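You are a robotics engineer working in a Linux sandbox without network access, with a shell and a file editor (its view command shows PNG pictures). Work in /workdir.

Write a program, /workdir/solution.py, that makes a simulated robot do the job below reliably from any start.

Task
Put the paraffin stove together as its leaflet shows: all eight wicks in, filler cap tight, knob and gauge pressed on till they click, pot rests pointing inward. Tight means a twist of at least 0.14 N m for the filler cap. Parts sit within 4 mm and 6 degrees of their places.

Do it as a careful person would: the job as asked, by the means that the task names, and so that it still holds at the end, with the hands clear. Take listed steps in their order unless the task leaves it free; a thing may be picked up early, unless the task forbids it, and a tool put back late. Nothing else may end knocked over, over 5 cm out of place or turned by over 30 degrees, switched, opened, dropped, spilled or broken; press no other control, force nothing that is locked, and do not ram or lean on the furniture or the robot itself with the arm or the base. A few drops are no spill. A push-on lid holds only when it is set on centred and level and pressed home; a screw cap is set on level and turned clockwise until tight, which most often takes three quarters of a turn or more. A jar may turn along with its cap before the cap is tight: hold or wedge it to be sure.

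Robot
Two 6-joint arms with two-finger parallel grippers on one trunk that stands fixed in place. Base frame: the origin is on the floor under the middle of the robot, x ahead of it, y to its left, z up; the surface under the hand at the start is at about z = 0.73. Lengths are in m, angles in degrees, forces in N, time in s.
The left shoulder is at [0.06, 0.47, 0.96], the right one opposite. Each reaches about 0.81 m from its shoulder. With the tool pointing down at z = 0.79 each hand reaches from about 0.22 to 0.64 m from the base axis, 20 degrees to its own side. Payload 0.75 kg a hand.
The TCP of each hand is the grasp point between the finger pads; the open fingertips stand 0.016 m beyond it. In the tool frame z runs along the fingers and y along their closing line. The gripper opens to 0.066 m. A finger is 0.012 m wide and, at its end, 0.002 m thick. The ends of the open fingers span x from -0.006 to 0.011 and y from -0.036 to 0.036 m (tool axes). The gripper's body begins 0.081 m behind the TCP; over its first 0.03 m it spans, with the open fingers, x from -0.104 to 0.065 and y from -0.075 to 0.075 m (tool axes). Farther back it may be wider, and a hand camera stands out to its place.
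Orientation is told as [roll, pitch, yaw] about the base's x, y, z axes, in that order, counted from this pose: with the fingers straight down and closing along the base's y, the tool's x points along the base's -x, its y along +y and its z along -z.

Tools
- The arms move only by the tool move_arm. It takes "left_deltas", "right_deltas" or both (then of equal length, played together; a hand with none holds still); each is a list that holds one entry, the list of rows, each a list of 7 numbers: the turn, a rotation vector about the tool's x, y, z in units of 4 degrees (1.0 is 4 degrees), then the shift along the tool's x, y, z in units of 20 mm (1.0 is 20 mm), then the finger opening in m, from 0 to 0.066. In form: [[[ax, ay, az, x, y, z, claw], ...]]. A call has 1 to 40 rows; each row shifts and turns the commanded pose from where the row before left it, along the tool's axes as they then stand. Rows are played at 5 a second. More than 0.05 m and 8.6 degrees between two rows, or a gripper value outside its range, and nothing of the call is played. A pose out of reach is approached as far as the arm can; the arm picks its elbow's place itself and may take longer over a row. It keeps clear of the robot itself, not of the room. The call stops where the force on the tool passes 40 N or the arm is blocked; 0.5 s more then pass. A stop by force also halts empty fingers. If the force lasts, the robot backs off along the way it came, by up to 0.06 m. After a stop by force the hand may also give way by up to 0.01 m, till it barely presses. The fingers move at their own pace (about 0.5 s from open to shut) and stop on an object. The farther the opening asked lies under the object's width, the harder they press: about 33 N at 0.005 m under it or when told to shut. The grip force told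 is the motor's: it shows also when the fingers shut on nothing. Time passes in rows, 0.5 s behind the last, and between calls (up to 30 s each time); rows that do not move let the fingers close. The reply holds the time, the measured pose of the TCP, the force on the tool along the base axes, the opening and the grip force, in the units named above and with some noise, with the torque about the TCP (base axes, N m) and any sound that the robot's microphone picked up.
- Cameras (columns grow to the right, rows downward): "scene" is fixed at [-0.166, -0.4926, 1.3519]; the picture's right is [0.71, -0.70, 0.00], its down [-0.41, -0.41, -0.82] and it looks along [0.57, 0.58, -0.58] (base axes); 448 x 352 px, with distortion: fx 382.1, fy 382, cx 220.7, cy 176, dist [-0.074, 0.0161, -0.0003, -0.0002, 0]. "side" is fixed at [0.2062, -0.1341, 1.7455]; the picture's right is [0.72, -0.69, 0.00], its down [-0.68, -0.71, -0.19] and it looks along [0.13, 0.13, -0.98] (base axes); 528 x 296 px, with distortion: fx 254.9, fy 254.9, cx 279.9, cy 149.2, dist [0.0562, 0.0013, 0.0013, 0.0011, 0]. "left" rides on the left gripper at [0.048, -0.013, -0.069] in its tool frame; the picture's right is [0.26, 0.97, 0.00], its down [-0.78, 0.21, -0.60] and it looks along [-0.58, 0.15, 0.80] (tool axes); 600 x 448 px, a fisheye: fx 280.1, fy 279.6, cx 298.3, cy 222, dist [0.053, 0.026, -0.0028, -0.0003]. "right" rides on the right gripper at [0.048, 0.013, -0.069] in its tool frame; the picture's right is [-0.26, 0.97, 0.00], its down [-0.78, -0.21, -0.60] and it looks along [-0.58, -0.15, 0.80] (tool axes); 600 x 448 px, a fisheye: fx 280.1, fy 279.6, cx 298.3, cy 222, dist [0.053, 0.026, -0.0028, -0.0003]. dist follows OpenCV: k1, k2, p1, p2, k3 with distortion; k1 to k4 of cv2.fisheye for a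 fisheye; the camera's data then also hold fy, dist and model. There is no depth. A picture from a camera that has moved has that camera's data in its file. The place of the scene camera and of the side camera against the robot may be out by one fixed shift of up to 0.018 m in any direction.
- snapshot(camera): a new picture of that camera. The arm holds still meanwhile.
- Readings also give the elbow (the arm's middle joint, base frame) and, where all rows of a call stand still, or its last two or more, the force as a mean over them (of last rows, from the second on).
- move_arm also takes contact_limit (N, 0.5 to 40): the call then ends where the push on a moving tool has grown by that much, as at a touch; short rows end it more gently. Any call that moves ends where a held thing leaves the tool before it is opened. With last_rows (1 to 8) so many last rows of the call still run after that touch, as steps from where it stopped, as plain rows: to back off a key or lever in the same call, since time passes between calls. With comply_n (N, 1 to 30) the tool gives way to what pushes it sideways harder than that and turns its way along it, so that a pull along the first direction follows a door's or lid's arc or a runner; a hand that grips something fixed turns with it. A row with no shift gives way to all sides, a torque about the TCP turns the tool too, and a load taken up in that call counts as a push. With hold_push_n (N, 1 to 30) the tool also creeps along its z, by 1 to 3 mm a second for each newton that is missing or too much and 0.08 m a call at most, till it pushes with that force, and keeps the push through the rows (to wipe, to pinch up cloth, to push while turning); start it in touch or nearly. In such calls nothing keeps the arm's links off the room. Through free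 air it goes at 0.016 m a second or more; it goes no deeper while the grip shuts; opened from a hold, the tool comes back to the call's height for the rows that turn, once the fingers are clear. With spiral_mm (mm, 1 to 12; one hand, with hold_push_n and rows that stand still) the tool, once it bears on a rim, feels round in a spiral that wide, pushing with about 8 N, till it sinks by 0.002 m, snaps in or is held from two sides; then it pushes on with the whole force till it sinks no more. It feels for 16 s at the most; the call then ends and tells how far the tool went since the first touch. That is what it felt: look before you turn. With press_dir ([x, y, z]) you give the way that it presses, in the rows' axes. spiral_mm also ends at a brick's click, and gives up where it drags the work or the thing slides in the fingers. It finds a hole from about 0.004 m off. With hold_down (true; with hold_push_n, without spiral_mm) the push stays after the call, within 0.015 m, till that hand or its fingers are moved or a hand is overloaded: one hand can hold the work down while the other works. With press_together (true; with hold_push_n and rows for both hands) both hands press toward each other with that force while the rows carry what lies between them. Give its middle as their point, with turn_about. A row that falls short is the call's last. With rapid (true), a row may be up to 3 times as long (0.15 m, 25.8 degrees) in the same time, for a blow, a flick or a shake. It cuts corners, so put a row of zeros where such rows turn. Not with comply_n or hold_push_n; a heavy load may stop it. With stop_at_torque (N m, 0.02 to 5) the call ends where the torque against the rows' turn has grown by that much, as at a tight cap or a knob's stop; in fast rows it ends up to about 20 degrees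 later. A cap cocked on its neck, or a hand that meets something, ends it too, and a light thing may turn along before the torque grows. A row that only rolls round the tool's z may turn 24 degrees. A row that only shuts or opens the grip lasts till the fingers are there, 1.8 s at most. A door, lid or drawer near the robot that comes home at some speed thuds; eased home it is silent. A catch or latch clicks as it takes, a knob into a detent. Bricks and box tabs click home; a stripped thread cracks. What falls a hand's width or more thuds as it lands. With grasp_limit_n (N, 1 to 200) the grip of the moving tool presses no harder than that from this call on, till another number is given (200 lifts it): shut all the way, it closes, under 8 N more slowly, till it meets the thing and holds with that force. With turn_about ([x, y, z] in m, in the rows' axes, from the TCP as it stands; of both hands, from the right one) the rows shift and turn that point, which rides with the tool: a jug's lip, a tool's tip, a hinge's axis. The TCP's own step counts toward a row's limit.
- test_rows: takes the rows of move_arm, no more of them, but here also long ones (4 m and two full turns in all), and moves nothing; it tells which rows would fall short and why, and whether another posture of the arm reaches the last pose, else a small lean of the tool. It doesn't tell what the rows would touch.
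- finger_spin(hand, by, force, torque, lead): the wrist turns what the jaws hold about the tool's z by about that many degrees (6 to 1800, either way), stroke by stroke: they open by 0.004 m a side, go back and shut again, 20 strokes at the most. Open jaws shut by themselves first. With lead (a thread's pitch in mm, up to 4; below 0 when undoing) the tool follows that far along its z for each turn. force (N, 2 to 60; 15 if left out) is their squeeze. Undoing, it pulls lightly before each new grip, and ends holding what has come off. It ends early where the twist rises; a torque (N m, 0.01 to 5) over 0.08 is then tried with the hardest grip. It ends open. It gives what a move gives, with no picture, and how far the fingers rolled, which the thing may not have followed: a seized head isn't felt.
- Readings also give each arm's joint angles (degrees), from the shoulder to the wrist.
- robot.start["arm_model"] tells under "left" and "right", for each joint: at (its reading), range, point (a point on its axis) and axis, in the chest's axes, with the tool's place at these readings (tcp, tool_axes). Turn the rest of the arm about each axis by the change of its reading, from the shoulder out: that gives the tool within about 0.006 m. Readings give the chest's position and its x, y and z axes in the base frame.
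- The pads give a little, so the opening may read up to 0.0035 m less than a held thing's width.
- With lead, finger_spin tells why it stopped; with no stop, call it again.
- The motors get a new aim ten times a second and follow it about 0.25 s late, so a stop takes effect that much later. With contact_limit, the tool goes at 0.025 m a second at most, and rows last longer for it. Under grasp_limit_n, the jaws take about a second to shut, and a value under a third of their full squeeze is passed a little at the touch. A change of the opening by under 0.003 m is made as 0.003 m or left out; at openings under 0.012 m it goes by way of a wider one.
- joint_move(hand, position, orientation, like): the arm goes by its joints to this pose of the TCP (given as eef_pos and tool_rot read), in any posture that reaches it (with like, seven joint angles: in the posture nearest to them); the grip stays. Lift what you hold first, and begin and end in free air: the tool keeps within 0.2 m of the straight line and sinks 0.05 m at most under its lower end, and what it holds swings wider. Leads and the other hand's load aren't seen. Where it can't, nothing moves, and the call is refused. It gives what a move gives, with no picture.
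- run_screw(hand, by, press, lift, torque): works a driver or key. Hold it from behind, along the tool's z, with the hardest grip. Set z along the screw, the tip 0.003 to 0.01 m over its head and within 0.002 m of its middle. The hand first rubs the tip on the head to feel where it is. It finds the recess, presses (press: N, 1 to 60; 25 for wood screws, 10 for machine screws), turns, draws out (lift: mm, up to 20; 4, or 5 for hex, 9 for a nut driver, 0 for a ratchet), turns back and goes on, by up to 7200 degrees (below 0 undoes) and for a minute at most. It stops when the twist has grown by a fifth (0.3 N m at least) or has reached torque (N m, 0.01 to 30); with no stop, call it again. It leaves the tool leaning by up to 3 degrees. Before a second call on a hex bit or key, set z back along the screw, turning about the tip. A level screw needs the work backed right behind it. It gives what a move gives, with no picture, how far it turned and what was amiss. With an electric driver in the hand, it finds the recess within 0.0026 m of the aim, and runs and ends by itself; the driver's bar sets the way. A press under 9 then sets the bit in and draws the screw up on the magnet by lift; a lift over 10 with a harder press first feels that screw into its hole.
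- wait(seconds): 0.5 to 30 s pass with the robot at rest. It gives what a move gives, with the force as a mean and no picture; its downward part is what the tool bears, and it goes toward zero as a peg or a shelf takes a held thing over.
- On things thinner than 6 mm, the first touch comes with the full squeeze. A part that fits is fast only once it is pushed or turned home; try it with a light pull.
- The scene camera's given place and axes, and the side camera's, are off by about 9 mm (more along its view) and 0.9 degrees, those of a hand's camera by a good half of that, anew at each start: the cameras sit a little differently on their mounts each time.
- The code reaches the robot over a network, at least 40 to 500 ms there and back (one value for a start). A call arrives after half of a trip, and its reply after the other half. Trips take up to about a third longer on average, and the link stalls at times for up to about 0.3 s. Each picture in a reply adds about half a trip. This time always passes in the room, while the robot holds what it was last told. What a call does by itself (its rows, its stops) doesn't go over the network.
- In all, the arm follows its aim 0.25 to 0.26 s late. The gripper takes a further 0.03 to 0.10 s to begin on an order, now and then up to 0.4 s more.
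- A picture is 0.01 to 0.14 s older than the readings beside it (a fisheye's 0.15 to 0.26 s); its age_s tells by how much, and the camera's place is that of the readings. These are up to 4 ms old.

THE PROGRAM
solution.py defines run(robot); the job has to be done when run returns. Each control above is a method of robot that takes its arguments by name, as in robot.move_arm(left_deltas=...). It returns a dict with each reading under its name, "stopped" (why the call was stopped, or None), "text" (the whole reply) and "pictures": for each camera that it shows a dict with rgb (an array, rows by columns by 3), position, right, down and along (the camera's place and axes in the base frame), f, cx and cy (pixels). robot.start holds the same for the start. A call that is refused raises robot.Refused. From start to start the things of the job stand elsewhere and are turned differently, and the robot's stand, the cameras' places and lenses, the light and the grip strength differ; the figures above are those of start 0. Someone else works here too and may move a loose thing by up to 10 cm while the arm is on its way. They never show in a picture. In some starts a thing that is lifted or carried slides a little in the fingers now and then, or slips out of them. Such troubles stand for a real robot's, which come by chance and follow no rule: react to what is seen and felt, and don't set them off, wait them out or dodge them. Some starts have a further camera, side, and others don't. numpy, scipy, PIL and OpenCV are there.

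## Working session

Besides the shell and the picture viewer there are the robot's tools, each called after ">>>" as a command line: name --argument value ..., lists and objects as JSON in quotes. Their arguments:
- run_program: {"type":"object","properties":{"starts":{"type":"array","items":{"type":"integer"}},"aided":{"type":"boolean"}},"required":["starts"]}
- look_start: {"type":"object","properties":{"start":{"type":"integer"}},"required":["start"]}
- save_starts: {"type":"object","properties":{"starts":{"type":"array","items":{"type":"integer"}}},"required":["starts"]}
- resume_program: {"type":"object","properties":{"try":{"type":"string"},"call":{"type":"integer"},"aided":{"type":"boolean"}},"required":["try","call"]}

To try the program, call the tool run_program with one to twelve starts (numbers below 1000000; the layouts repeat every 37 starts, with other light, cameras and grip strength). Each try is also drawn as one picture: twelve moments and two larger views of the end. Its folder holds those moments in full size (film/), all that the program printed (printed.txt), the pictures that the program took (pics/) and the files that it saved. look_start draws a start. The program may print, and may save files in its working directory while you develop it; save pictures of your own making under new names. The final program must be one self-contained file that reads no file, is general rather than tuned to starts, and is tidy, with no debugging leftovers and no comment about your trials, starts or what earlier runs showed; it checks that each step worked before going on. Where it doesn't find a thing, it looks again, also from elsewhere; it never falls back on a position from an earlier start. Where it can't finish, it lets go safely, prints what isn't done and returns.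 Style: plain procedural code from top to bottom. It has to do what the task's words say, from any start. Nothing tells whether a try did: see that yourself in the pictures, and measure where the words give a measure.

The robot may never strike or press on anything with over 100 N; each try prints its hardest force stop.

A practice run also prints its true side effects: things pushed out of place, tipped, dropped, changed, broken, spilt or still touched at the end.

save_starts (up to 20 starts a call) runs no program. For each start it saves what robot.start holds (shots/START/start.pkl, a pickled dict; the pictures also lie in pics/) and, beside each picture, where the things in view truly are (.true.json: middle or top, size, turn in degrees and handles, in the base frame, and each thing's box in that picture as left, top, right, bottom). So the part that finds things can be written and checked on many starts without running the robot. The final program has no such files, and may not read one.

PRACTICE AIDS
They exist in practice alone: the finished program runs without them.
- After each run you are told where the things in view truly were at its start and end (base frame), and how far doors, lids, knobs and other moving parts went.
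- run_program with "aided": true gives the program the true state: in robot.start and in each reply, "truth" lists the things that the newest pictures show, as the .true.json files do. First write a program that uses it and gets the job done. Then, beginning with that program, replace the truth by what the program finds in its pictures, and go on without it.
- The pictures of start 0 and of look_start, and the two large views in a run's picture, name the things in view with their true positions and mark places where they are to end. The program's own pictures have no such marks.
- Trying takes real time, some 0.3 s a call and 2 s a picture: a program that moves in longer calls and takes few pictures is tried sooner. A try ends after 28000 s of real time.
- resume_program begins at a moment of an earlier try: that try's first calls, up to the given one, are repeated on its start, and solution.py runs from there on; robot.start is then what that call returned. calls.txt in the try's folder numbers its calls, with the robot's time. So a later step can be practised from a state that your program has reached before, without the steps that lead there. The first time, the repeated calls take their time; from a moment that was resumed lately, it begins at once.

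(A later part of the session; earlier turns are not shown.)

```bash
cd /workdir && cat src/10_base.py src/20_camera.py
```

```text
"""Puts the paraffin stove together with two arms, guided by the hand cameras."""
from contextlib import suppress
from types import SimpleNamespace as Record

import cv2
import numpy as np
from scipy import ndimage
from scipy.linalg import block_diag
from scipy.optimize import least_squares, nnls
from scipy.sparse.csgraph import dijkstra
from scipy.spatial.transform import Rotation

# Lengths are in m and angles in degrees. A pose is a 4 x 4 matrix.
TABLE = 0.73
HANDS = ("left", "right")
OTHER = {"left": "right", "right": "left"}
SIDE = {"left": -1, "right": 1}
SHOULDER = {"left": np.array([0.06, 0.47, 0.96]), "right": np.array([0.06, -0.47, 0.96])}
DOWN = np.diag([-1.0, 1.0, -1.0])
FLANGE = np.array([[0.0, 0, 1], [0, 1, 0], [-1, 0, 0]])
JOINT_LOW = np.array([-170, -95, 14, -165, 12, -168])
JOINT_HIGH = np.array([170, 68, 170, 165, 121, 168])
STIFFNESS = np.array([4.5, 4.5, 7.0, 1.3, 2.6, 0.25])  # N m for each degree
OPEN = 0.066

arms = {}
world = Record(parts=[], racks={}, holes=[], seats=[], fences=[], tank=None, clicks=0, wanted=None)


class Trouble(Exception):
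    """A step did not work out; its caller may try again."""


# ---------------------------------------------------------------- geometry

def turn(axis, angle):
    c, s = np.cos(np.radians(angle)), np.sin(np.radians(angle))
    if axis == "x":
        return np.array([[1, 0, 0], [0, c, -s], [0, s, c]])
    if axis == "y":
        return np.array([[c, 0, s], [0, 1, 0], [-s, 0, c]])
    return np.array([[c, -s, 0], [s, c, 0], [0, 0, 1]])


def pose(rotation=np.eye(3), place=(0, 0, 0)):
    result = np.eye(4)
    result[:3, :3], result[:3, 3] = rotation, place
    return result


def inverse(frame):
    return pose(frame[:3, :3].T, -frame[:3, :3].T @ frame[:3, 3])


def apply(frame, points):
    return np.asarray(points) @ frame[:3, :3].T + frame[:3, 3]


def shifted(frame, x=0.0, y=0.0, z=0.0):
    return pose(place=(x, y, z)) @ frame


def from_vector(vector):
    """The pose for a rotation vector in degrees followed by a shift."""
    return pose(Rotation.from_rotvec(vector[:3], degrees=True).as_matrix(), vector[3:])


def pivoted(frame, axes, point):
    """A pose turned, in its own frame, about one of its points."""
    return frame @ pose(axes, point - axes @ np.asarray(point, float))


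def to_vector(frame):
    return np.r_[Rotation.from_matrix(frame[:3, :3]).as_rotvec(degrees=True), frame[:3, 3]]


def length(vector):
    return np.linalg.norm(vector, axis=-1)


def unit(vector):
    return vector / (length(vector)[..., None] + 1e-12)


def heading(vector):
    return np.degrees(np.arctan2(vector[1], vector[0]))


def wrap(angle, period=360):
    return (angle + period / 2) % period - period / 2


def leaning(bearing, lean, roll=0.0):
    """Tool axes with the fingers tipped from straight down toward a bearing."""
    return turn("z", bearing) @ turn("y", -lean) @ DOWN @ turn("z", roll)


# ---------------------------------------------------------------- the arms

def linkage(hand, joints):
    """The tool's pose, and a point and the axis of each joint."""
    side, shoulder = SIDE[hand], SHOULDER[hand]
    upper = turn("z", side * joints[0]) @ turn("y", joints[1])
    elbow = shoulder + upper @ [0.06, 0, 0.3]
    fore = upper @ turn("y", joints[2] - 90)
    wrist = elbow + 0.3 * fore[:, 0]
    bent = fore @ turn("x", side * joints[3]) @ turn("y", joints[4])
    tool = pose(bent @ turn("x", side * joints[5]) @ FLANGE, wrist + 0.2 * bent[:, 0])
    axes = [[0, 0, side], upper[:, 1], upper[:, 1], side * fore[:, 0], bent[:, 1], side * bent[:, 0]]
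    return tool, np.array([shoulder, shoulder, elbow, wrist, wrist, wrist]), np.array(axes)


def solve_joints(hand, tool):
    """The elbow-up joint angles for a tool pose, or None where the arm is too short."""
    side = SIDE[hand]
    wrist = tool[:3, 3] - 0.2 * tool[:3, 2] - SHOULDER[hand]
    upper, lower, span = np.hypot(0.06, 0.3), 0.3, length(wrist)
    if not 0.05 < span < upper + lower:
        return None
    rise = np.arcsin(wrist[2] / span)
    up = np.degrees(rise + np.arccos((upper ** 2 + span ** 2 - lower ** 2) / (2 * upper * span)))
    fore = np.degrees(rise - np.arccos((lower ** 2 + span ** 2 - upper ** 2) / (2 * lower * span)))
    lift = 90 - up - np.degrees(np.arctan(0.2))
    rest = (turn("z", heading(wrist)) @ turn("y", -fore)).T @ tool[:3, :3] @ FLANGE.T
    swing, bend, roll = np.degrees([np.arctan2(rest[1, 0], -rest[2, 0]), np.arccos(np.clip(rest[0, 0], -1, 1)),
                                    np.arctan2(rest[0, 1], rest[0, 2])])
    return np.array([side * heading(wrist), lift, 90 - lift - fore, side * swing, bend, side * roll])


def true_tool(hand, joints):
    """Where the tool really is at these readings of the joints."""
    arm = arms[hand]
    return shifted(linkage(hand, joints + arm.offset)[0], *arm.shift)


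def tool_now(hand):
    return true_tool(hand, arms[hand].joints)


def joints_for(hand, tool):
    """The readings at which the tool really is at this pose, or None where it is out of reach."""
    arm = arms[hand]
    joints = solve_joints(hand, shifted(tool, *-arm.shift))
    if joints is None:
        return None
    joints = joints - arm.offset
    return joints if np.all((JOINT_LOW < joints) & (joints < JOINT_HIGH)) else None


def take_readings(reply):
    world.clicks += "heard: snap" in reply.get("text", "")
    for hand, arm in arms.items():
        axes = Rotation.from_euler("xyz", reply[hand + "_tool_rot"], degrees=True).as_matrix() @ DOWN
        arm.joints = solve_joints(hand, pose(axes, reply[hand + "_eef_pos"]))
        arm.width = reply[hand + "_grip_width"]
        arm.force = np.array(reply[hand + "_wrist_force"])


def set_up_arms(robot):
    """Starts each arm's record from the nominal figures; the calibration refines them."""
    world.robot = robot
    for hand in HANDS:
        side = SIDE[hand]
        axes = np.array([[-0.256 * side, 0.9667, 0], [-0.776, -0.2056 * side, -0.5963], [-0.5764, -0.1526 * side, 0.8027]])
        mount = pose(Rotation.from_matrix(axes.T).as_matrix(), [0.048, 0.013 * side, -0.069])
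        arms[hand] = Record(offset=np.zeros(6), shift=np.zeros(3), mount=mount, grey=np.full(3, 150.0), grip=OPEN, load=None,
                            lag=np.array([[-0.13, -2.55, -0.35, -0.2, -0.1, -0.3], [0.1, -0.5, 0.0, 0.15, 0.05, -0.2]]))
    take_readings(robot.start)
    for hand in HANDS:
        anchor(hand)


def anchor(hand):
    """Makes the commanded pose known exactly, by an absolute move to where the tool is."""
    arm = arms[hand]
    arm.aim, tool = arm.joints, linkage(hand, arm.joints)[0]
    angles = Rotation.from_matrix(tool[:3, :3] @ DOWN).as_euler("xyz", degrees=True)
    before = arm.joints  #dev
    with suppress(world.robot.Refused):
        take_readings(world.robot.joint_move(hand=hand, position=tool[:3, 3].tolist(), orientation=angles.tolist(),
                                             like=np.insert(arm.aim, 2, 0).tolist()))
    LOG("   anchor", hand, arm.joints - before if arm.joints is not before else "refused")  #dev


def send(hand, aims, grip=None, **options):
    """Plays a list of commanded joint angles, one row each, and returns the last reply."""
    arm = arms[hand]
    arm.grip = arm.grip if grip is None else float(np.clip(grip, 0, OPEN))
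    frames = [linkage(hand, joints)[0] for joints in [arm.aim, *aims]]
    rows = [(to_vector(inverse(a) @ b) / [4, 4, 4, 0.02, 0.02, 0.02]).tolist() + [arm.grip]
            for a, b in zip(frames, frames[1:])]
    arm.aim = aims[-1]
    for first in range(0, len(rows), 40):
        try:
            reply = dict(world.robot.move_arm(**{hand + "_deltas": [rows[first:first + 40]]}, **options))
        except world.robot.Refused as refusal:
            raise Trouble("a move of the %s arm was refused (%s)" % (hand, refusal)) from refusal
        take_readings(reply)
        if not reply["stopped"] and hand + " hand out of reach" in reply["text"]:
            reply["stopped"] = "it fell short"
        if reply["stopped"]:
            anchor(hand)
            break
    return reply


def in_rows(hand, start, corners, step=0.035, angle=7.0):
    """Cuts a path of joint angles into steps that fit into a row."""
    aims = []
    for end in corners:
        frames = [linkage(hand, start + (end - start) * share)[0] for share in np.linspace(0, 1, 6)]
        moves = np.array([to_vector(inverse(a) @ b) for a, b in zip(frames, frames[1:])])
        count = int(np.ceil(5 * max(length(moves[:, :3]).max() / angle, length(moves[:, 3:]).max() / step, 0.1)))
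        aims += [start + (end - start) * k / count for k in range(1, count + 1)]
        start = end
    return aims


def joint_lags(hand, joints):
    """How far each joint stays behind its command when it turns backward and forward."""
    reach = length(linkage(hand, joints)[1][3, :2] - SHOULDER[hand][:2])
    return arms[hand].lag + np.outer([-5.0, -2.5], [0, reach - 0.48, 0, 0, 0, 0])


def follow(hand, corners, step=0.035, grip=None, free=True, **options):
    """Moves through these joint angles, leading each joint by its friction; free moves refine that lead."""
    arm = arms[hand]
    path = in_rows(hand, arm.joints, corners, step)
    aims, way = [], np.zeros(6)
    for before, joints in zip([arm.joints] + path, path):
        change = joints - before
        way = np.where(np.abs(change) * len(path) > [0.02, 0.06, 0.05, 0.1, 0.1, 0.3], np.sign(change), way)
        back, forth = joint_lags(hand, joints)
        aims.append(joints + (forth + back) / 2 + way * (forth - back) / 2)
    aims += [aims[-1] + [0, 0, 0, 0, 0, 1.6]] * free + [aims[-1]] * 3
    reply = send(hand, in_rows(hand, arm.aim, aims, min(2 * step, 0.048), 8.4), grip, **options)
    if free and (reply["stopped"] or np.abs(path[-1] - arm.joints).max() > 6):
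        raise Trouble("the %s arm was stopped: %s" % (hand, reply["stopped"] or "it is off its way"))
    if free:
        arm.lag += np.clip(0.45 * (path[-1] - arm.joints), -0.3, 0.3) * [way < 0, way > 0]
    return reply


def creep(hand, change):
    """Turns the joints a little further, so gently that they do not overshoot."""
    return send(hand, [arms[hand].aim + change * share for share in (0.25, 0.6, 0.9, 1, 1)])


def set_grip(hand, opening, **options):
    return send(hand, [arms[hand].aim] * 3, opening, **options)


# ---------------------------------------------------------------- pictures

# Colours as lightness, log(red / green) and log(green / blue), against the burner plate's grey.
TINTS = {"brass": ((-0.1, 0.22, 0.85), (2.0, 0.2, 0.38)), "green": ((-0.3, -0.45, 0.2), (1.0, 0.26, 0.25)),
         "red": ((-0.15, 0.85, 0.08), (1.0, 0.4, 0.3)), "white": ((0.45, 0.03, 0.06), (0.4, 0.1, 0.12)),
         "black": ((-0.6, 0.02, -0.03), (0.5, 0.13, 0.16)), "soot": ((-0.75, 0.09, 0.05), (0.4, 0.16, 0.2)),
         "steel": ((-0.28, 0.08, 0.08), (0.5, 0.16, 0.24)), "orange": ((0.2, 0.45, 0.35), (0.7, 0.28, 0.3))}
# Which way the colour changes on crossing an edge into the thing; "any" takes every change.
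STEPS = {"any": (0, 0, 0), "dark": (-1, 0, 0), "light": (1, 0, 0), "brass": (0, 0.4, 0.9), "red": (0, 1, 0)}

# A finger's corners in mm: across, out from its pad, and along the tool.
FINGER = np.array([[-2.3, 0, 16], [8.5, 0, 16], [8.5, 2.2, 16], [-2.3, 2.2, 16], [16.7, 4, -25], [16.7, 20, -25],
                   [-16, 4, -25], [-16, 20, -25], [-26, 7, -54], [-26, 24, -54], [19, 6, -40], [19, 25, -40]])
KNUCKLE = np.array([[x, out, z] for out in (6, 30) for x, z in ((19, -37), (28, -48), (29, -58), (19, -64), (-18, -62))])
FINGER_LINES = [((-1.56, 0, 14), (-24.25, 6.33, -48), (-1, 0, 0), 24, 7),
                ((8.88, 2.65, 14), (16.66, 19.82, -25), (0, 1, 0.4), 20, -99),
                ((0, -0.18, 15.42), (7, -0.22, 15.38), (0, 0, 1), 4, 15),
                ((5, 6.27, -56.28), (14, 6.25, -56.28), (0, 0, 1), 6, 38),
                ((7.8, 4.76, -30), (10.07, 5.96, -42), (-1, 0, 0), 6, 38)]


def on_finger(points, width, side):
    return (np.asarray(points) / 1000 + [0, width / 2, 0]) * [1, side, 1]


def project(view, points):
    """Pixels of points given in the camera's frame."""
    radius = length(points[..., :2]) + 1e-12
    angle = np.arctan2(radius, points[..., 2])
    scale = angle * (1 + sum(float(k) * (angle * angle) ** n for n, k in enumerate(view.dist, 1))) / radius
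    return view.centre + view.focal * points[..., :2] * scale[..., None]


def pixels_of(view, points):
    return project(view, apply(inverse(view.camera), points))


def sample(image, pixels):
    """The image's values at pixels of any array shape; zero outside of it."""
    flat = pixels.reshape(-1, 2).astype(np.float32)
    rows = np.resize(flat, (len(flat) // 1000 + 1, 1000, 2))
    values = cv2.remap(image, rows[..., 0], rows[..., 1], cv2.INTER_LINEAR)
    return values.reshape(-1, *image.shape[2:])[:len(flat)].reshape(pixels.shape[:-1] + image.shape[2:])


def filled(view, corners):
    """Which pixels a convex body with these corners covers."""
    points = corners[:, None, None] + np.linspace(0, 0.5, 5)[:, None] * (corners[None, :, None] - corners[:, None, None])
    pixels = pixels_of(view, points.reshape(-1, 3))
    mask = np.zeros(view.rgb.shape[:2], np.uint8)
    return cv2.fillConvexPoly(mask, cv2.convexHull(pixels.round().astype(np.int32)), 1)


def under_fingers(view, tool, width):
    """Which pixels the fingers of a hand cover."""
    return np.any([filled(view, apply(tool, on_finger(corners, width, side))) for side in (-1, 1) for corners in (FINGER, KNUCKLE)], axis=0)


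def under_spheres(view, spheres):
    """Which pixels these spheres cover."""
    hidden = np.zeros(view.rgb.shape[:2], np.uint8)
    for pixel, (*place, radius) in zip(pixels_of(view, spheres[:, :3]), spheres):
        cv2.circle(hidden, pixel.round().astype(int).tolist(), int(view.focal[0] * radius / length(place - view.camera[:3, 3])), 1, -1)
    return hidden


def blotted(view, hidden):
    """A view without these pixels and those next to them."""
    return Record(**{**vars(view), "free": view.free * (1 - cv2.dilate(hidden.astype(np.float32), np.ones((7, 7))))})


def refresh(view):
    """Brings a view up to date with the calibration: its place, its colours and what the fingers leave free."""
    arm = arms[view.hand]
    view.tool = true_tool(view.hand, view.joints)
    view.camera = view.tool @ arm.mount
    rgb = view.rgb.astype(np.float32) / arm.grey.astype(np.float32)
    channels = np.float32([[1 / 3, 1, 0], [1 / 3, -1, 1], [1 / 3, 0, -1]])
    view.shades, view.colour = [rgb @ channels], np.log(rgb + 0.07) @ channels
    rows, columns = np.indices(view.rgb.shape[:2])
    hidden = np.hypot(columns - view.centre[0], rows - view.centre[1]) > 326
    hidden[[0, -1]] = hidden[:, [0, -1]] = True
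    hidden |= under_fingers(view, view.tool, view.width)
    view.free = 1 - cv2.dilate(hidden.astype(np.float32), np.ones((5, 5)))
    return view


def as_view(hand, picture):
    arm = arms[hand]
    return refresh(Record(hand=hand, rgb=picture["rgb"], joints=arm.joints, width=arm.width, dist=picture["dist"],
                          focal=np.array([picture["f"], picture["fy"]]), centre=np.array([picture["cx"], picture["cy"]])))


def snap(hand):
    return as_view(hand, world.robot.snapshot(camera=hand)["pictures"][hand])


def likeness(colour, tint):
    """From 0 to 1, how much each pixel looks like a tint, given by its name or by its middle and spread."""
    middle, spread = TINTS[tint] if isinstance(tint, str) else tint
    return 1 / (1 + (((colour - np.float32(middle)) / np.float32(spread)) ** 2).sum(axis=-1) ** 2)


# ---------------------------------------------------------------- fitting outlines to pictures
# An outline has a row for each point on an edge: place, direction along, direction outward, colour step.

def arc(middle, radius, step, count, first=0.0, last=360.0, outward=1):
    angles = np.radians(first + (last - first) * (np.arange(count) + 0.5) / count)
    out = np.stack([np.cos(angles), np.sin(angles), 0 * angles], axis=1)
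    return np.hstack([middle + radius * out, out @ turn("z", 90).T, outward * out, np.tile(STEPS[step], (count, 1))])


def line(start, end, outward, step, count):
    start, end = np.asarray(start, float), np.asarray(end, float)
    places = start + np.outer((np.arange(count) + 0.5) / count, end - start)
    return np.hstack([places, np.tile([*unit(end - start), *outward, *STEPS[step]], (count, 1))])


def contrast(changes, steps):
    """How strong an edge these changes of colour make, in the median over the pictures that a view holds."""
    return np.median(np.where(steps.any(axis=-1), (changes * steps).sum(axis=-1), length(changes)), axis=0)


def edge_strengths(view, to_camera, outline, reach):
    """For each point: its pixel, its normal, and how strong an edge there is at offsets along that normal."""
    pixels, along, out = (project(view, apply(to_camera, outline[:, :3] + 1e-4 * step))
                          for step in (0, outline[:, 3:6], outline[:, 6:9]))
    along = unit(along - pixels)
    normals = along[:, ::-1] * [1, -1]
    normals *= np.sign(((out - pixels) * normals).sum(axis=1))[:, None]
    offsets = np.arange(-reach - 2, reach + 2.01, 0.25)
    spots = pixels[:, None] + offsets[:, None] * normals[:, None]
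    profiles = [sum(sample(shades, spots + k * along[:, None]) for k in (-1, 0, 1)) / 3 for shades in view.shades]
    strength = contrast(-4 * ndimage.gaussian_filter1d(profiles, 2.5, axis=2, order=1), outline[:, None, 9:])
    seen = ndimage.minimum_filter1d(sample(view.free, spots), 9, axis=1) > 0.5
    return pixels, normals, offsets[8:-8], (strength * seen)[:, 8:-8], seen[:, len(offsets) // 2]


def edge_misses(view, to_camera, outline, reach, near):
    """How far each visible point lies from the strongest edge by it, and how that changes with its pose.

    The unit is a pixel, or for points nearer than near what a pixel would cover there.
    """
    pixels, normals, offsets, strength, seen = edge_strengths(view, to_camera, outline, reach)
    best = np.clip((strength * (1 - 0.4 * (offsets / reach) ** 2)).argmax(axis=1), 1, len(offsets) - 2)
    before, peak, after = (strength[np.arange(len(best)), best + k] for k in (-1, 0, 1))
    found = (peak > 0.018) & (peak > 0.97 * np.maximum(before, after))
    misses = offsets[best] + np.clip(0.125 * (before - after) / np.minimum(before - 2 * peak + after, -1e-9), -0.3, 0.3)
    nudges = np.diag([0.01] * 3 + [1e-5] * 3)
    slopes = [((project(view, apply(to_camera @ from_vector(nudge), outline[:, :3])) - pixels) * normals).sum(axis=1)
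              / nudge.sum() for nudge in nudges]
    scale = np.maximum(near / length(apply(to_camera, outline[:, :3])), 1)
    return (misses / scale)[found], (slopes / scale).T[found], np.count_nonzero(seen | found)


def fit_outline(views, outline_from, guess, spread, reaches=(6, 5, 4, 3, 2, 1.5), start=None, pivot=(0, 0, 0), rough=False):
    """The pose near the guess at which a thing's outline lies on the edges in these views.

    spread gives the doubt about the guess: three turns about the pivot and three shifts, along the thing's own axes.
    A rough outline may be a little too large or too small, and is trusted less where the camera is near.
    Returns the pose, the share of the visible points that lie on an edge, their number and what they tell.
    """
    lever = np.eye(6)
    lever[3:, :3] = np.radians(np.cross(np.eye(3), pivot)).T
    frame, prior = guess if start is None else start, block_diag(lever.T @ np.diag(1 / np.square(spread)) @ lever, 3 if rough else 1e6)
    for reach in reaches:
        found = []
        for view in views:
            to_camera = inverse(view.camera) @ frame
            found.append(edge_misses(view, to_camera, outline_from(inverse(to_camera)[:3, 3], view), reach, 0.17 * rough))
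        misses, slopes = (np.concatenate([each[k] for each in found]) for k in (0, 1))
        slopes, gone, change = np.c_[slopes, np.ones(len(slopes))], np.r_[to_vector(inverse(guess) @ frame), 0], np.zeros(7)
        for width in (1.0, 0.5, 0.3, 0.2, 0.2, 0.2):
            weights = 4 / (1 + ((misses - slopes @ change) / (width * reach)) ** 2)
            told = slopes.T @ (slopes * weights[:, None])
            change = np.linalg.solve(told + prior, slopes.T @ (weights * misses) - prior @ gone)
        frame = frame @ from_vector(change[:6])
    count = np.count_nonzero(np.abs(misses - slopes @ change) < 0.7)
    return Record(pose=frame, share=count / max(sum(each[2] for each in found), 1), count=count, told=told[:6, :6])


def best_of(views, outline_from, frames):
    """Of several poses, the one whose outline lies on the strongest edges."""
    totals = np.zeros(len(frames))
    for view in views:
        outline = outline_from(apply(inverse(frames[len(frames) // 2]), view.camera[:3, 3]), view)
        to_cameras = inverse(view.camera) @ np.array(frames)
        pixels, out = (project(view, np.einsum("fij,pj->fpi", to_cameras[:, :3, :3], outline[:, :3] + 1e-4 * step)
                               + to_cameras[:, None, :3, 3]) for step in (0, outline[:, 6:9]))
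        softened, across = [cv2.GaussianBlur(shades, (0, 0), 1.2) for shades in view.shades], 2.5 * unit(out - pixels)
        changes = np.array([sample(soft, pixels - across) - sample(soft, pixels + across) for soft in softened])
        totals += (np.clip(contrast(changes, outline[:, 9:]), 0, 0.4) * sample(view.free, pixels)).sum(axis=1)
    return frames[totals.argmax()]


def grid(*axes):
    return np.stack(np.meshgrid(*axes, indexing="ij"), axis=-1).reshape(-1, len(axes))


# ---------------------------------------------------------------- searching level planes

CELL = 0.002


def axes_round(middle, half):
    return [np.arange(m - h, m + h, CELL) for m, h in zip(middle[:2], np.broadcast_to(half, 2))]


def from_above(view, image, xs, ys, height):
    """An image of a view laid out on a level plane, and how well the view sees each spot: best from straight above."""
    spots = apply(inverse(view.camera), grid(xs, ys, [height]).reshape(len(xs), len(ys), 3)).astype(np.float32)
    pixels = project(view, spots)
    steep = np.float32(view.camera[2, 3] - height) / length(spots)
    return sample(image, pixels), sample(view.free, pixels) * ((steep > 0.53) & (spots[..., 2] > 0)) * steep ** 4


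def stamp(spots, radius):
    """A filter kernel that takes the mean over discs round these spots."""
    size = int(np.ceil((np.abs(spots[:, :2]).max() + radius) / CELL))
    cells = grid(*[np.arange(-size, size + 1) * CELL] * 2)
    inside = np.clip((radius - length(cells[:, None] - spots[:, :2]).min(axis=1)) / CELL + 0.5, 0, 1)
    return (inside / inside.sum()).reshape(2 * size + 1, -1).astype(np.float32)


def filtered(image, kernel):
    return cv2.filter2D(image.astype(np.float32), -1, kernel.astype(np.float32), borderType=cv2.BORDER_CONSTANT)


def peaks(match, xs, ys, count=1):
    """The highest peaks of a map, each with its place on the table."""
    rows, columns = np.nonzero(match == ndimage.maximum_filter(match, 7))
    return [(match[rows[k], columns[k]], np.array([xs[rows[k]], ys[columns[k]], TABLE]))
            for k in np.argsort(-match[rows, columns])[:count]]


def edge_map(views, xs, ys, height):
    """The edges on which these views agree on a level plane, as complex numbers with twice the angle of their normals."""
    edges, seen = 0, 0.2
    for view in views:
        shades, free = from_above(view, view.shades[0], xs, ys, height)
        slope = np.gradient(shades, axis=0) + 1j * np.gradient(shades, axis=1)
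        doubled = (slope ** 2).sum(axis=2)
        edges, seen = edges + free * doubled / (np.abs(doubled) + 0.004), seen + free
    return edges / seen


def edge_match(edges, outline, width=CELL):
    """How well a map of edges shows a level outline round each spot."""
    steps = CELL * np.arange(size := -int((np.abs(outline[:, :2]).max() + width) / CELL), 1 - size)
    distances = length(grid(steps, steps)[:, None] - outline[:, :2])
    weights = np.clip(1 - distances.min(axis=1) / width, 0, 1)
    kernel = (weights * (outline[distances.argmin(axis=1), 6:8] @ [1, 1j]) ** 2 / weights.sum()).reshape(len(steps), -1)
    return filtered(edges.real, kernel.real) + filtered(edges.imag, kernel.imag)


def mean_likeness(views, tint, xs, ys, height):
    """How much each spot of a plane looks like a tint in all the views that see it."""
    maps, seen = np.array([from_above(view, likeness(view.colour, tint), xs, ys, height) for view in views]).swapaxes(0, 1)
    return ((np.sqrt(np.maximum(maps, 0)) * seen).sum(axis=0) / (seen.sum(axis=0) + 0.1)) ** 2
```

```bash
cd /workdir && cat src/80_tank.py src/30_calib.py; cat dev/t41.py dev/env.py
```

```text
# ---------------------------------------------------------------- bringing the tank within reach of both hands

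def tank_gaps(centres, spheres):
    """How far these spheres would be from the tank's side with its middle at each of these places."""
    body = [solid(pose(world.tank[:3, :3]), -1, 2, 0.045, (0.057, 0.057))]
    return gaps(spheres - np.pad(centres[..., None, :], [(0, 0)] * centres.ndim + [(0, 2)]), body)[..., 0]


def awkwardness(centres):
    """What it costs in reach to work with the tank's middle at these places."""
    left, right = (length(centres - SHOULDER[hand][:2]) for hand in HANDS)
    neck = np.minimum(*(length(centres + world.tank[:2, :3] @ NECK - SHOULDER[hand][:2]) for hand in HANDS))
    beyond = np.maximum([left - 0.54, right - 0.58], 0)
    return (0.3 * beyond + np.array([[16], [8]]) * beyond ** 2).sum(axis=0) + 10 * np.maximum(neck - 0.565, 0)


def places_on(corners):
    """Places along paths that are given by their corners."""
    shares = np.linspace(0, 1, 9)[1:, None]
    return np.concatenate([corners[:, k, None] + shares * (corners[:, k + 1, None] - corners[:, k, None]) for k in (0, 1)], axis=1)


def loose_parts():
    return [part for part in world.parts if part.hole is None]


def in_the_way(places):
    """Which of the loose parts the tank would come too near on a path through these places."""
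    feet = np.array([[*part.pose[:3, 3], radius_of(part.kind)] for part in loose_parts()]).reshape(-1, 4)
    return tank_gaps(places, feet).min(axis=-2) < np.minimum(tank_gaps(world.tank[:2, 3], feet) - 0.001, 0.018)


def fouling(corners):
    """Which of these paths take the tank too near a rack, or out of the room that the parts stood in."""
    start, places = world.tank[:2, 3], places_on(corners)
    border = np.concatenate([grid([-1, 1], np.linspace(-1, 1, 9)), grid(np.linspace(-1, 1, 9), [-1, 1])])
    fixed = with_radius(np.concatenate([apply(pose(turn("z", np.degrees(rack[2])), [*rack[:2], TABLE]), with_radius(border * rack[3:5]))
                                        for rack in rack_solids()[:2]]))
    low, high = np.minimum(world.low + 0.09, start), np.maximum([world.back - 0.15, world.high[1] - 0.1], start)
    return ((tank_gaps(places, fixed) < np.minimum(tank_gaps(start, fixed) - 0.003, 0.014)).any(axis=(1, 2))
            | ((places < low) | (places > high)).any(axis=(1, 2)))


def plan_haul():
    """The corners of the best way for the tank: perhaps a leg to the side, then one toward the robot."""
    start, yaw = world.tank[:2, 3], heading(world.tank[:, 0])
    side, near = (np.array([turn("z", bearing + wrap(yaw - bearing, 90) + off)[:2, 0] for off in offs])
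                  for bearing, offs in ((90, (-20, 0, 20)), (180, range(-24, 25, 4))))
    side = [way for way in np.concatenate([side, -side]) if plan_pull(0.04 * way, *loose_parts()).cost < np.inf]
    firsts = [[0, 0]] + [way * distance for way in side for distance in (0.04, 0.07, 0.1, 0.13)]
    seconds = np.concatenate([[[0, 0]]] + [near * distance for distance in np.arange(0.03, 0.26, 0.01)])
    legs = np.array([[[0, 0], first, second] for first in firsts for second in seconds])
    corners = start + np.cumsum(legs, axis=1)
    costs = awkwardness(corners[:, 2]) + (0.05 * length(legs) + [0, 0.05, 0.01] * (length(legs) > 0)).sum(axis=1)
    best = (costs[0], corners[0])
    for batch in np.array_split(np.argsort(costs), 40):
        if costs[batch[0]] < best[0]:
            total = costs[batch] + 0.015 * in_the_way(places_on(corners[batch])).sum(axis=1)
            total[fouling(corners[batch])] = np.inf
            best = min(best, (total.min(), corners[batch[total.argmin()]]), key=lambda each: each[0])
    return best[1]


def free_spots(part, tank_places):
    """Places on the table for a part, clear of all else, with how much room each has."""
    radius = radius_of(part.kind)
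    spots = world.spots[(world.spots[:, :2] > world.low + radius).all(axis=1) & (world.spots[:, 0] < world.back - radius - 0.05)]
    spots, rows = with_radius(spots + [0, 0, 0.01], radius), np.concatenate([solids(part), world.fences])
    rows[:, 6:8] = 1.0, TABLE
    room = np.minimum(gaps(spots, rows).min(axis=1), tank_gaps(tank_places, spots).min(axis=0) - 0.01)
    return spots[room > 0.01, :2], room[room > 0.01]


def cheapest_apart(spots, costs, count):
    """Stations on the table at the cheapest of these spots that lie well apart."""
    chosen = []
    for spot in spots[np.argsort(costs)]:
        if len(chosen) < count and all(length(spot - other) > 0.035 for other in chosen):
            chosen.append(spot)
    return [on_table(pose(place=(*spot, TABLE))) for spot in chosen]


def park(part, tank_places, step_cost=lambda: 0):
    """Sets a part aside, out of the tank's way and where a step can still be done; tells whether there is such a place."""
    start, (spots, room) = part.pose, free_spots(part, tank_places)
    reach = np.minimum(length(spots - SHOULDER["left"][:2]), length(spots - SHOULDER["right"][:2]) + 0.06)
    costs = 2 * np.maximum(reach - 0.5, 0) + 0.2 * length(spots - part.pose[:2, 3]) + 6 * np.maximum(0.05 - room, 0)
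    for station in cheapest_apart(spots, costs, 40):
        way, part.pose = plan_ways(part, [station])[0], station.pose
        suits, part.pose = way.cost < np.inf and step_cost() < np.inf, start
        if suits:
            hop(part, way)
            return True
    return False


def plan_pull(shift, *left_out):
    """The hand and the hold on one of the tank's sockets to slide it by a shift, as if these parts were not there."""
    best = Record(cost=np.inf)
    for socket in SOCKETS:
        ahead = unit(world.tank[:2, :3] @ socket) @ unit(shift)
        for hand, (bearing, lean) in [(hand, way) for hand in HANDS for way in grid([0, 180, 135, -135, 45, -45], range(0, 66, 8))]:
            hold = hold_at(socket - [0, 0, 0.028], heading(socket) + bearing, lean, 0.018, 3.0 * (ahead < 0) + 6.0 * (bearing % 90 > 0))
            cost = hold.cost if abs(ahead) > 0.8 else np.inf
            for share, back in ((0, 0), (0, 0.06), (1, 0), (1, 0.06)):
                if cost < best.cost:
                    tank = shifted(world.tank, *share * shift)
                    joints = joints_for(hand, backed(tank @ hold.tool, back))
                    cost += strain(joints) / 3
                    if cost < best.cost and clearance(hand, joints, hold.opening, solids(*left_out, tank=tank)) < 0.002:
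                        cost = np.inf
            if cost < best.cost:
                best = Record(cost=cost, hand=hand, hold=hold)
    return best


def pull_tank(shift):
    """Slides the tank a little way by one of its sockets, taking some of its weight."""
    plan = plan_pull(shift)
    if plan.cost == np.inf:
        raise Trouble("no hand can get hold of the tank")
    hand, hold = plan.hand, plan.hold
    LOG("pull", hand, world.tank[:2, 3], shift, hold.point, "lean %.0f" % np.degrees(np.arccos(-hold.tool[2, 2])))  #dev
    travel(hand, backed(world.tank @ hold.tool, 0.06), hold.opening)
    if not check_tank([snap(hand)]):
        raise Trouble("the tank is not where it was")
    tool = world.tank @ hold.tool
    close_in(hand, tool, 0.037)
    set_grip(hand, 0)
    held = inverse(tool_now(hand)) @ world.tank
    slide(hand, shifted(tool, *shift + 0.008 * unit(shift), 0.005), step=0.006, free=False)
    LOG("   pulled", (tool_now(hand) - tool)[:3, 3] * 1000, arms[hand].force, arms[hand].width)  #dev
    slide(hand, tool_now(hand), free=False)
    move_tank(upright(tool_now(hand) @ held))
    set_grip(hand, hold.opening + 0.006)
    slide(hand, backed(tool_now(hand), 0.06), step=0.01)
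    if not check_tank([snap(hand)], at_height(hold.point, 0)):
        raise Trouble("the tank is not where it was slid to")


def haul(corners):
    """Does the next thing toward having the tank at the end of a path; tells whether it is there."""
    LOG("haul", corners.ravel())  #dev
    shifts = [shift for shift in np.diff(corners, axis=0) if length(shift) > 0]
    if not shifts:
        return True
    places = places_on(corners[None])[0]
    hindering = [part for part, hinders in zip(loose_parts(), in_the_way(places)) if hinders]
    if not hindering:
        pull_tank(shifts[0] / np.ceil(length(shifts[0]) / 0.085))
    elif not any(park(part, places) for part in sorted(hindering, key=lambda part: -radius_of(part.kind))):
        raise Trouble("there is no room to clear the tank's way")
    return False


def bring_tank():
    return haul(plan_haul())


def shift_tank(step_cost):
    """Works toward a nearby place for the tank at which a step can be done; tells whether there is one."""
    start, options = world.tank, []
    for bearing, off, distance in grid(range(0, 360, 90), (-20, 0, 20), (0.04, 0.08)):
        shift = distance * turn("z", heading(start[:, 0]) + bearing + off)[:2, 0]
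        corners = start[:2, 3] + np.outer([0, 0, 1], shift)
        if not fouling(corners[None])[0] and plan_pull(shift, *loose_parts()).cost < np.inf:
            effort = 4 * in_the_way(places_on(corners[None])[0]).sum() + abs(off) / 20
            move_tank(shifted(start, *shift))
            options.append((effort + step_cost(), corners))
            move_tank(start)
    cost, corners = min(options, key=lambda each: each[0], default=(np.inf, None))
    if cost < np.inf:
        haul(corners)
    return cost < np.inf

# ---------------------------------------------------------------- the tank
# Its frame has the origin on the table under its middle.

TUBES = [0.034 * turn("z", 22.5 + 45 * k)[:, 0] + [0, 0, 0.1] for k in range(8)]
SOCKETS = [0.084 * turn("z", 90 * k)[:, 0] + [0, 0, 0.095] for k in range(4)]
NECK = np.array([0.068, -0.068, 0.070])
KNOB_SPINDLE = np.array([-0.068, -0.068, 0.068])
GAUGE_SPINDLE = np.array([0.068, 0.068, 0.068])
DECK, PLATE, RIM = 0.056, 0.0923, 0.099


def at_height(point, height):
    return np.array([point[0], point[1], height])


def behind(points, eye, radius, bottom, top, bore=0.0):
    """Which points an upright cylinder or tube round the origin hides from the eye."""
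    rays = eye - points
    first, last = (np.clip((level - points[:, 2]) / np.maximum(rays[:, 2], 1e-6), 0, 1) for level in (bottom, top))
    nearest = np.clip(-(points * rays)[:, :2].sum(axis=1) / (length(rays[:, :2]) ** 2 + 1e-12), first, last)
    radii = [length((points + share[:, None] * rays)[:, :2]) for share in (nearest, first, last)]
    return (last > first) & (radii[0] < radius) & (np.maximum(*radii[1:]) >= bore)


def tank_outline(eye, view):
    """The edges of the tank that show from a place in its frame."""
    facing = heading(eye)
    hidden = np.degrees(np.arccos(min(1, 0.066 / length(eye[:2])))) + 6
    edges = [arc([0, 0, 0.0981], 0.0643, "any", 60, facing + hidden, facing + 360 - hidden),
             arc([0, 0, 0.0993], 0.0193, "light", 12, facing + 110, facing + 250), arc(at_height(NECK, 0.0696), 0.0093, "dark", 20),
             arc(at_height(KNOB_SPINDLE, 0.0556), 0.017, "red", 24), arc(at_height(GAUGE_SPINDLE, 0.0556), 0.017, "light", 24)]
    edges += [arc(at_height(tube, 0.0982), 0.0043, "dark", 12) for tube in TUBES]
    for socket in SOCKETS:
        for k in range(4):
            out, along = turn("z", 90 * k).T[:2]
            edges.append(line(socket + 0.0057 * out - 0.004 * along, socket + 0.0057 * out + 0.004 * along, out, "dark", 4))
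    outline = np.concatenate(edges)
    outline = outline[unit(eye - outline[:, :3])[:, 2] > 0.17]
    return outline[~behind(outline[:, :3], eye, 0.063, 0.088, RIM) | (outline[:, 2] > 0.09)]


def spot_tubes(view, middle, half):
    """How well the ring of brass tubes shows in a view within half of a place, and its rough pose."""
    xs, ys = axes_round(middle, half + 0.045)
    brass, seen = from_above(view, likeness(view.colour, "brass"), xs, ys, TABLE + 0.097)
    brass, found = brass * (seen > 0), []
    for yaw in range(0, 45, 5):
        ring = np.array(TUBES) @ turn("z", yaw).T
        match = filtered(brass, stamp(ring, 0.007)) - filtered(brass, stamp(ring @ turn("z", 22.5), 0.004))
        score, place = peaks(match, xs, ys)[0]
        found.append((score, pose(turn("z", yaw), place)))
    return max(found, key=lambda each: each[0])


def redness(view, tank):
    disc = arc(at_height(KNOB_SPINDLE, DECK), 0.012, "red", 24)[:, :3]
    return sample(likeness(view.colour, "red"), pixels_of(view, apply(tank, disc))).mean()


def sight_tank(views, middle, half):
    """Notes in each view that shows the bare tank how it stands against the camera; returns these views."""
    spotted = [(view, frame) for view in views for score, frame in [spot_tubes(view, middle, half)] if score > 0.25]
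    if not spotted:
        return []

    def turned(frame, yaw):
        return frame @ pose(turn("z", 45 * round((yaw - heading(frame[:, 0])) / 45)))

    yaw = max(range(0, 360, 15), key=lambda yaw: sum(redness(view, turned(frame, yaw)) for view, frame in spotted))
    return [view for view, frame in spotted if measure_tank(view, turned(frame, yaw), [5, 5, 5, 0.01, 0.01, 0.015])]


def measure_tank(view, guess, spread):
    fit = fit_outline([view], tank_outline, guess, spread)
    view.sight = Record(pose=inverse(view.camera) @ fit.pose, told=fit.told)
    view.fit = fit  #dev
    return fit.share > 0.6 and fit.count > 100


# ---------------------------------------------------------------- calibration

def finger_outline(eye, view):
    edges = []
    for side in (-1, 1):
        for start, end, outward, count, least in FINGER_LINES:
            if 1000 * (view.width / 2 - side * eye[1]) > least:
                edges.append(line(*on_finger([start, end], view.width, side), np.multiply(outward, [1, side, 1]), "dark", count))
    return np.concatenate(edges)


def fit_fingers(hand, views):
    """Finds how the camera sits on the hand from the outline of the fingers; tells whether that worked."""
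    arm = arms[hand]
    for view in views:
        view.camera, view.free = arm.mount, np.ones_like(view.free)
    steps = np.arange(-0.018, 0.0181, 0.002)
    start = best_of(views, finger_outline, [pose(place=shift) for shift in grid(steps, steps, steps)])
    fit = fit_outline(views, finger_outline, np.eye(4), [0.8] * 3 + [0.007] * 3, (10, 8, 6, 4, 3, 2, 1.5), start)
    if fit.share > 0.6:
        arm.mount = inverse(fit.pose) @ arm.mount
        arm.fingers = Record(pose=inverse(arm.mount), told=fit.told)
    return fit.share > 0.6


def whitened(sight, predicted, floor):
    """The miss between a measured pose and a predicted one, in units of what the measurement can tell."""
    doubt = 4 * np.linalg.inv(sight.told) + np.diag(np.square(floor))
    return np.linalg.solve(np.linalg.cholesky(doubt), to_vector(inverse(sight.pose) @ predicted))


def adjust_arms(views):
    """Finds each arm's joint offsets, its place and its camera's mount from sights of the tank. Returns their misses."""
    mounts = {hand: inverse(arm.fingers.pose) for hand, arm in arms.items()}
    spread = [1, 0.5, 0.5, 2.5, 3, 4, 0.006, 0.006, 0.006]

    def misses(values):
        world.tank = pose(turn("z", values[0]), [*values[1:3], TABLE])
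        rest = []
        for (hand, arm), part in zip(arms.items(), values[3:].reshape(2, 15)):
            arm.offset, arm.shift, arm.mount = part[:6], part[6:9], from_vector(part[9:]) @ mounts[hand]
            rest += [part[:9] / spread, whitened(arm.fingers, inverse(arm.mount), [0.15] * 3 + [0.0002] * 3)]
        sights = [whitened(view.sight, inverse(true_tool(view.hand, view.joints) @ arms[view.hand].mount) @ world.tank,
                           [0.08] * 3 + [0.00015] * 3) for view in views]
        return np.concatenate(sights + rest)

    first = views[-1].camera @ views[-1].sight.pose
    values = np.r_[heading(first[:, 0]), first[:2, 3], np.zeros(30)]
    scale = np.r_[1, 0.005, 0.005, np.tile(np.r_[spread, [0.3] * 3, [0.001] * 3], 2)]
    for loss in ("soft_l1", "cauchy"):
        values = least_squares(misses, values, x_scale=scale, loss=loss, f_scale=2, max_nfev=25).x
    return length(misses(values)[:6 * len(views)].reshape(-1, 6))


def plate_grey(views):
    """The colour of the tank's grey plate to a camera."""
    ring = apply(world.tank, arc([0, 0, PLATE], 0.049, "any", 60)[:, :3])
    return np.median([colour for view in views for pixels in [pixels_of(view, ring)]
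                      for colour in sample(view.rgb, pixels)[sample(view.free, pixels) > 0.5]], axis=0)
exec(open('/workdir/dev/env.py').read())
run=sys.argv[1]
V=survey_views(run); w=world.old
m,rack=spot_rack('pot rest',V,*WORKSPACE,range(0,180,3),RACKS['pot rest'].holes); print(m,rack[:2,3],heading(rack[:,0]))
posts = np.concatenate([RACKS["pot rest"].holes + [0.003, 0, height] for height in (0.05, 0.07, 0.09)])
ways = [rack @ pose(turn("z", yaw), (x, y, 0)) for yaw, x in ((0, 0), (180, 0.062)) for y in (0, -0.042, 0.042)]
for way in ways:
    c=np.array([colour_at(V, apply(way, [post]))[0] for post in posts]); print(way[:2,3],c.sum().round(2),c.round(1))
ims=[]
P=[p for p in w['parts'] if p.kind=='pot rest']
for v in seeing(V,apply(rack,[0,0,0.1]),6):
    im=np.ascontiguousarray(v.rgb[...,::-1]).copy()
    for q in P:
        for u in pixels_of(v,apply(q.pose,SPINE)): cv2.circle(im,tuple(u.round().astype(int).tolist()),1,(0,0,255),-1)
    ims.append(im)
mont(ims,'/workdir/v/m.jpg',3,1.0)
import glob,pickle,sys,time
sys.path.insert(0,'/workdir/dev')
def LOG(*a): pass
def SHOW(*a,**k): pass
def SOUND(r): return ""
for _f in sorted(glob.glob('/workdir/src/*.py')): exec(compile(open(_f).read(),_f,'exec'))
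from mont import mont
np.set_printoptions(precision=2,suppress=True,linewidth=200)
def load(s):
    set_up_arms(Record(start=pickle.load(open(f'/workdir/shots/{s}/start.pkl','rb'))))
    tr,L=pickle.load(open(sorted(glob.glob(f'/workdir/runs/*_start{s}/survey.pkl'))[-1],'rb'))
    return tr,[refresh(v) for v in L]
def draw(view,frame,outline_from,scale=2,crop=None,col=(0,0,255),im=None):
    if im is None: im=cv2.resize(np.ascontiguousarray(view.rgb[...,::-1]),None,fx=scale,fy=scale,interpolation=cv2.INTER_CUBIC)
    U=pixels_of(view,apply(frame,outline_from(apply(inverse(frame),view.camera[:3,3]),view)[:,:3])); F=sample(view.free,U)>0.5
    for u,f in zip(U,F): cv2.circle(im,tuple(((u+0.5)*scale-0.5).round().astype(int).tolist()),1,col if f else (120,120,120),-1)
    if crop:
        c=((U.min(0)+U.max(0))/2*scale).astype(int); x0=np.clip(c[0]-crop//2,0,im.shape[1]-crop); y0=np.clip(c[1]-crop//2,0,im.shape[0]-crop); im=im[y0:y0+crop,x0:x0+crop].copy()
    return im
def state(run,n=None):
    f=open('/workdir/runs/%s/states.pkl'%run,'rb')
    while True:
        try: k,a,w=pickle.load(f)
        except EOFError: break
        if k==n: break
    arms.update(a); vars(world).update(w); return k
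def view_at(run,n):
    v,a,w=pickle.load(open('/workdir/runs/%s/views/%04d.pkl'%(run,n),'rb')); arms.update(a); vars(world).update(w)
    v=Record(**v); v.rgb=cv2.imdecode(v.png,1); return refresh(v)
def TRUTH(*a): return ''
def CHECKPOINT(*a): pass
def survey_views(run):
    """calibrated survey views of a run, and the truth seen in them"""
    if 'survey' in run:
        a,w=pickle.load(open('/tmp/world%s.pkl'%run[6:],'rb')); arms.update(a); world.tank=w['tank']; world.old=w
        return [refresh(v) for v in pickle.load(open('/workdir/runs/012_start%s/survey.pkl'%run[6:],'rb'))[1] if v.tag!='fing']
    fs=sorted(glob.glob('/workdir/runs/%s/views/*.pkl'%run)); V=[]
    for f in fs:
        v,a,w=pickle.load(open(f,'rb'))
        if w['parts']: break
        v=Record(**v); v.rgb=cv2.imdecode(v.png,1)
        if v.tool[2,2]<-0.7 or v.tool[2,3]<1.05: V.append(v)
    n,a,w=pickle.load(open(glob.glob('/workdir/runs/%s/ck/*surveyed*'%run)[0],'rb')); arms.update(a); world.tank=w['tank']; world.old=w
    return [refresh(v) for v in V]
def refence(gap):
    """map_room with the left fence at this gap from the parts"""
    t=open('/workdir/src/45_survey.py').read(); t=t[t.index('def map_room'):]
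    a=t.index('    for low, high in ((-0.15'); b=t.index('    world.spots =')
    t=t[:a]+'    left, right = world.high[1] + views, world.low[1] - 0.05\n'+t[b:]
    g=dict(globals()); exec(t,g); g['map_room'](gap)
def left_gap():
    S=world.spots
    if not np.allclose(S[:,2],TABLE):
        m=(S[:,2]==0)&(S[:,1]>world.high[1]+0.04); return S[m,1].min(initial=world.high[1]+0.198)-world.high[1]
    return min(f[1] for f in world.fences if f[1]>0.5)-1-world.high[1]
def upgrade():
    refence(left_gap())
    for p in world.parts: p.cramped=False
def keep_room():
    """old pickled worlds in mid-run: fences as they were surveyed"""
    left,right=world.high[1]+left_gap(),world.low[1]-0.05
    world.spots=grid(np.arange(world.low[0], world.back - 0.05, 0.01),np.arange(world.low[1],left,0.01),[TABLE])
    world.fences=[solid(pose(place=(x,y,TABLE)),0,h,0,(1,1)) for x,y,h in ((world.back+1,0,0.3),(0,left+1,0.065),(0,right-1,0.08),(0,right-1.12,0.16))]
    for p in world.parts: p.cramped=False
```

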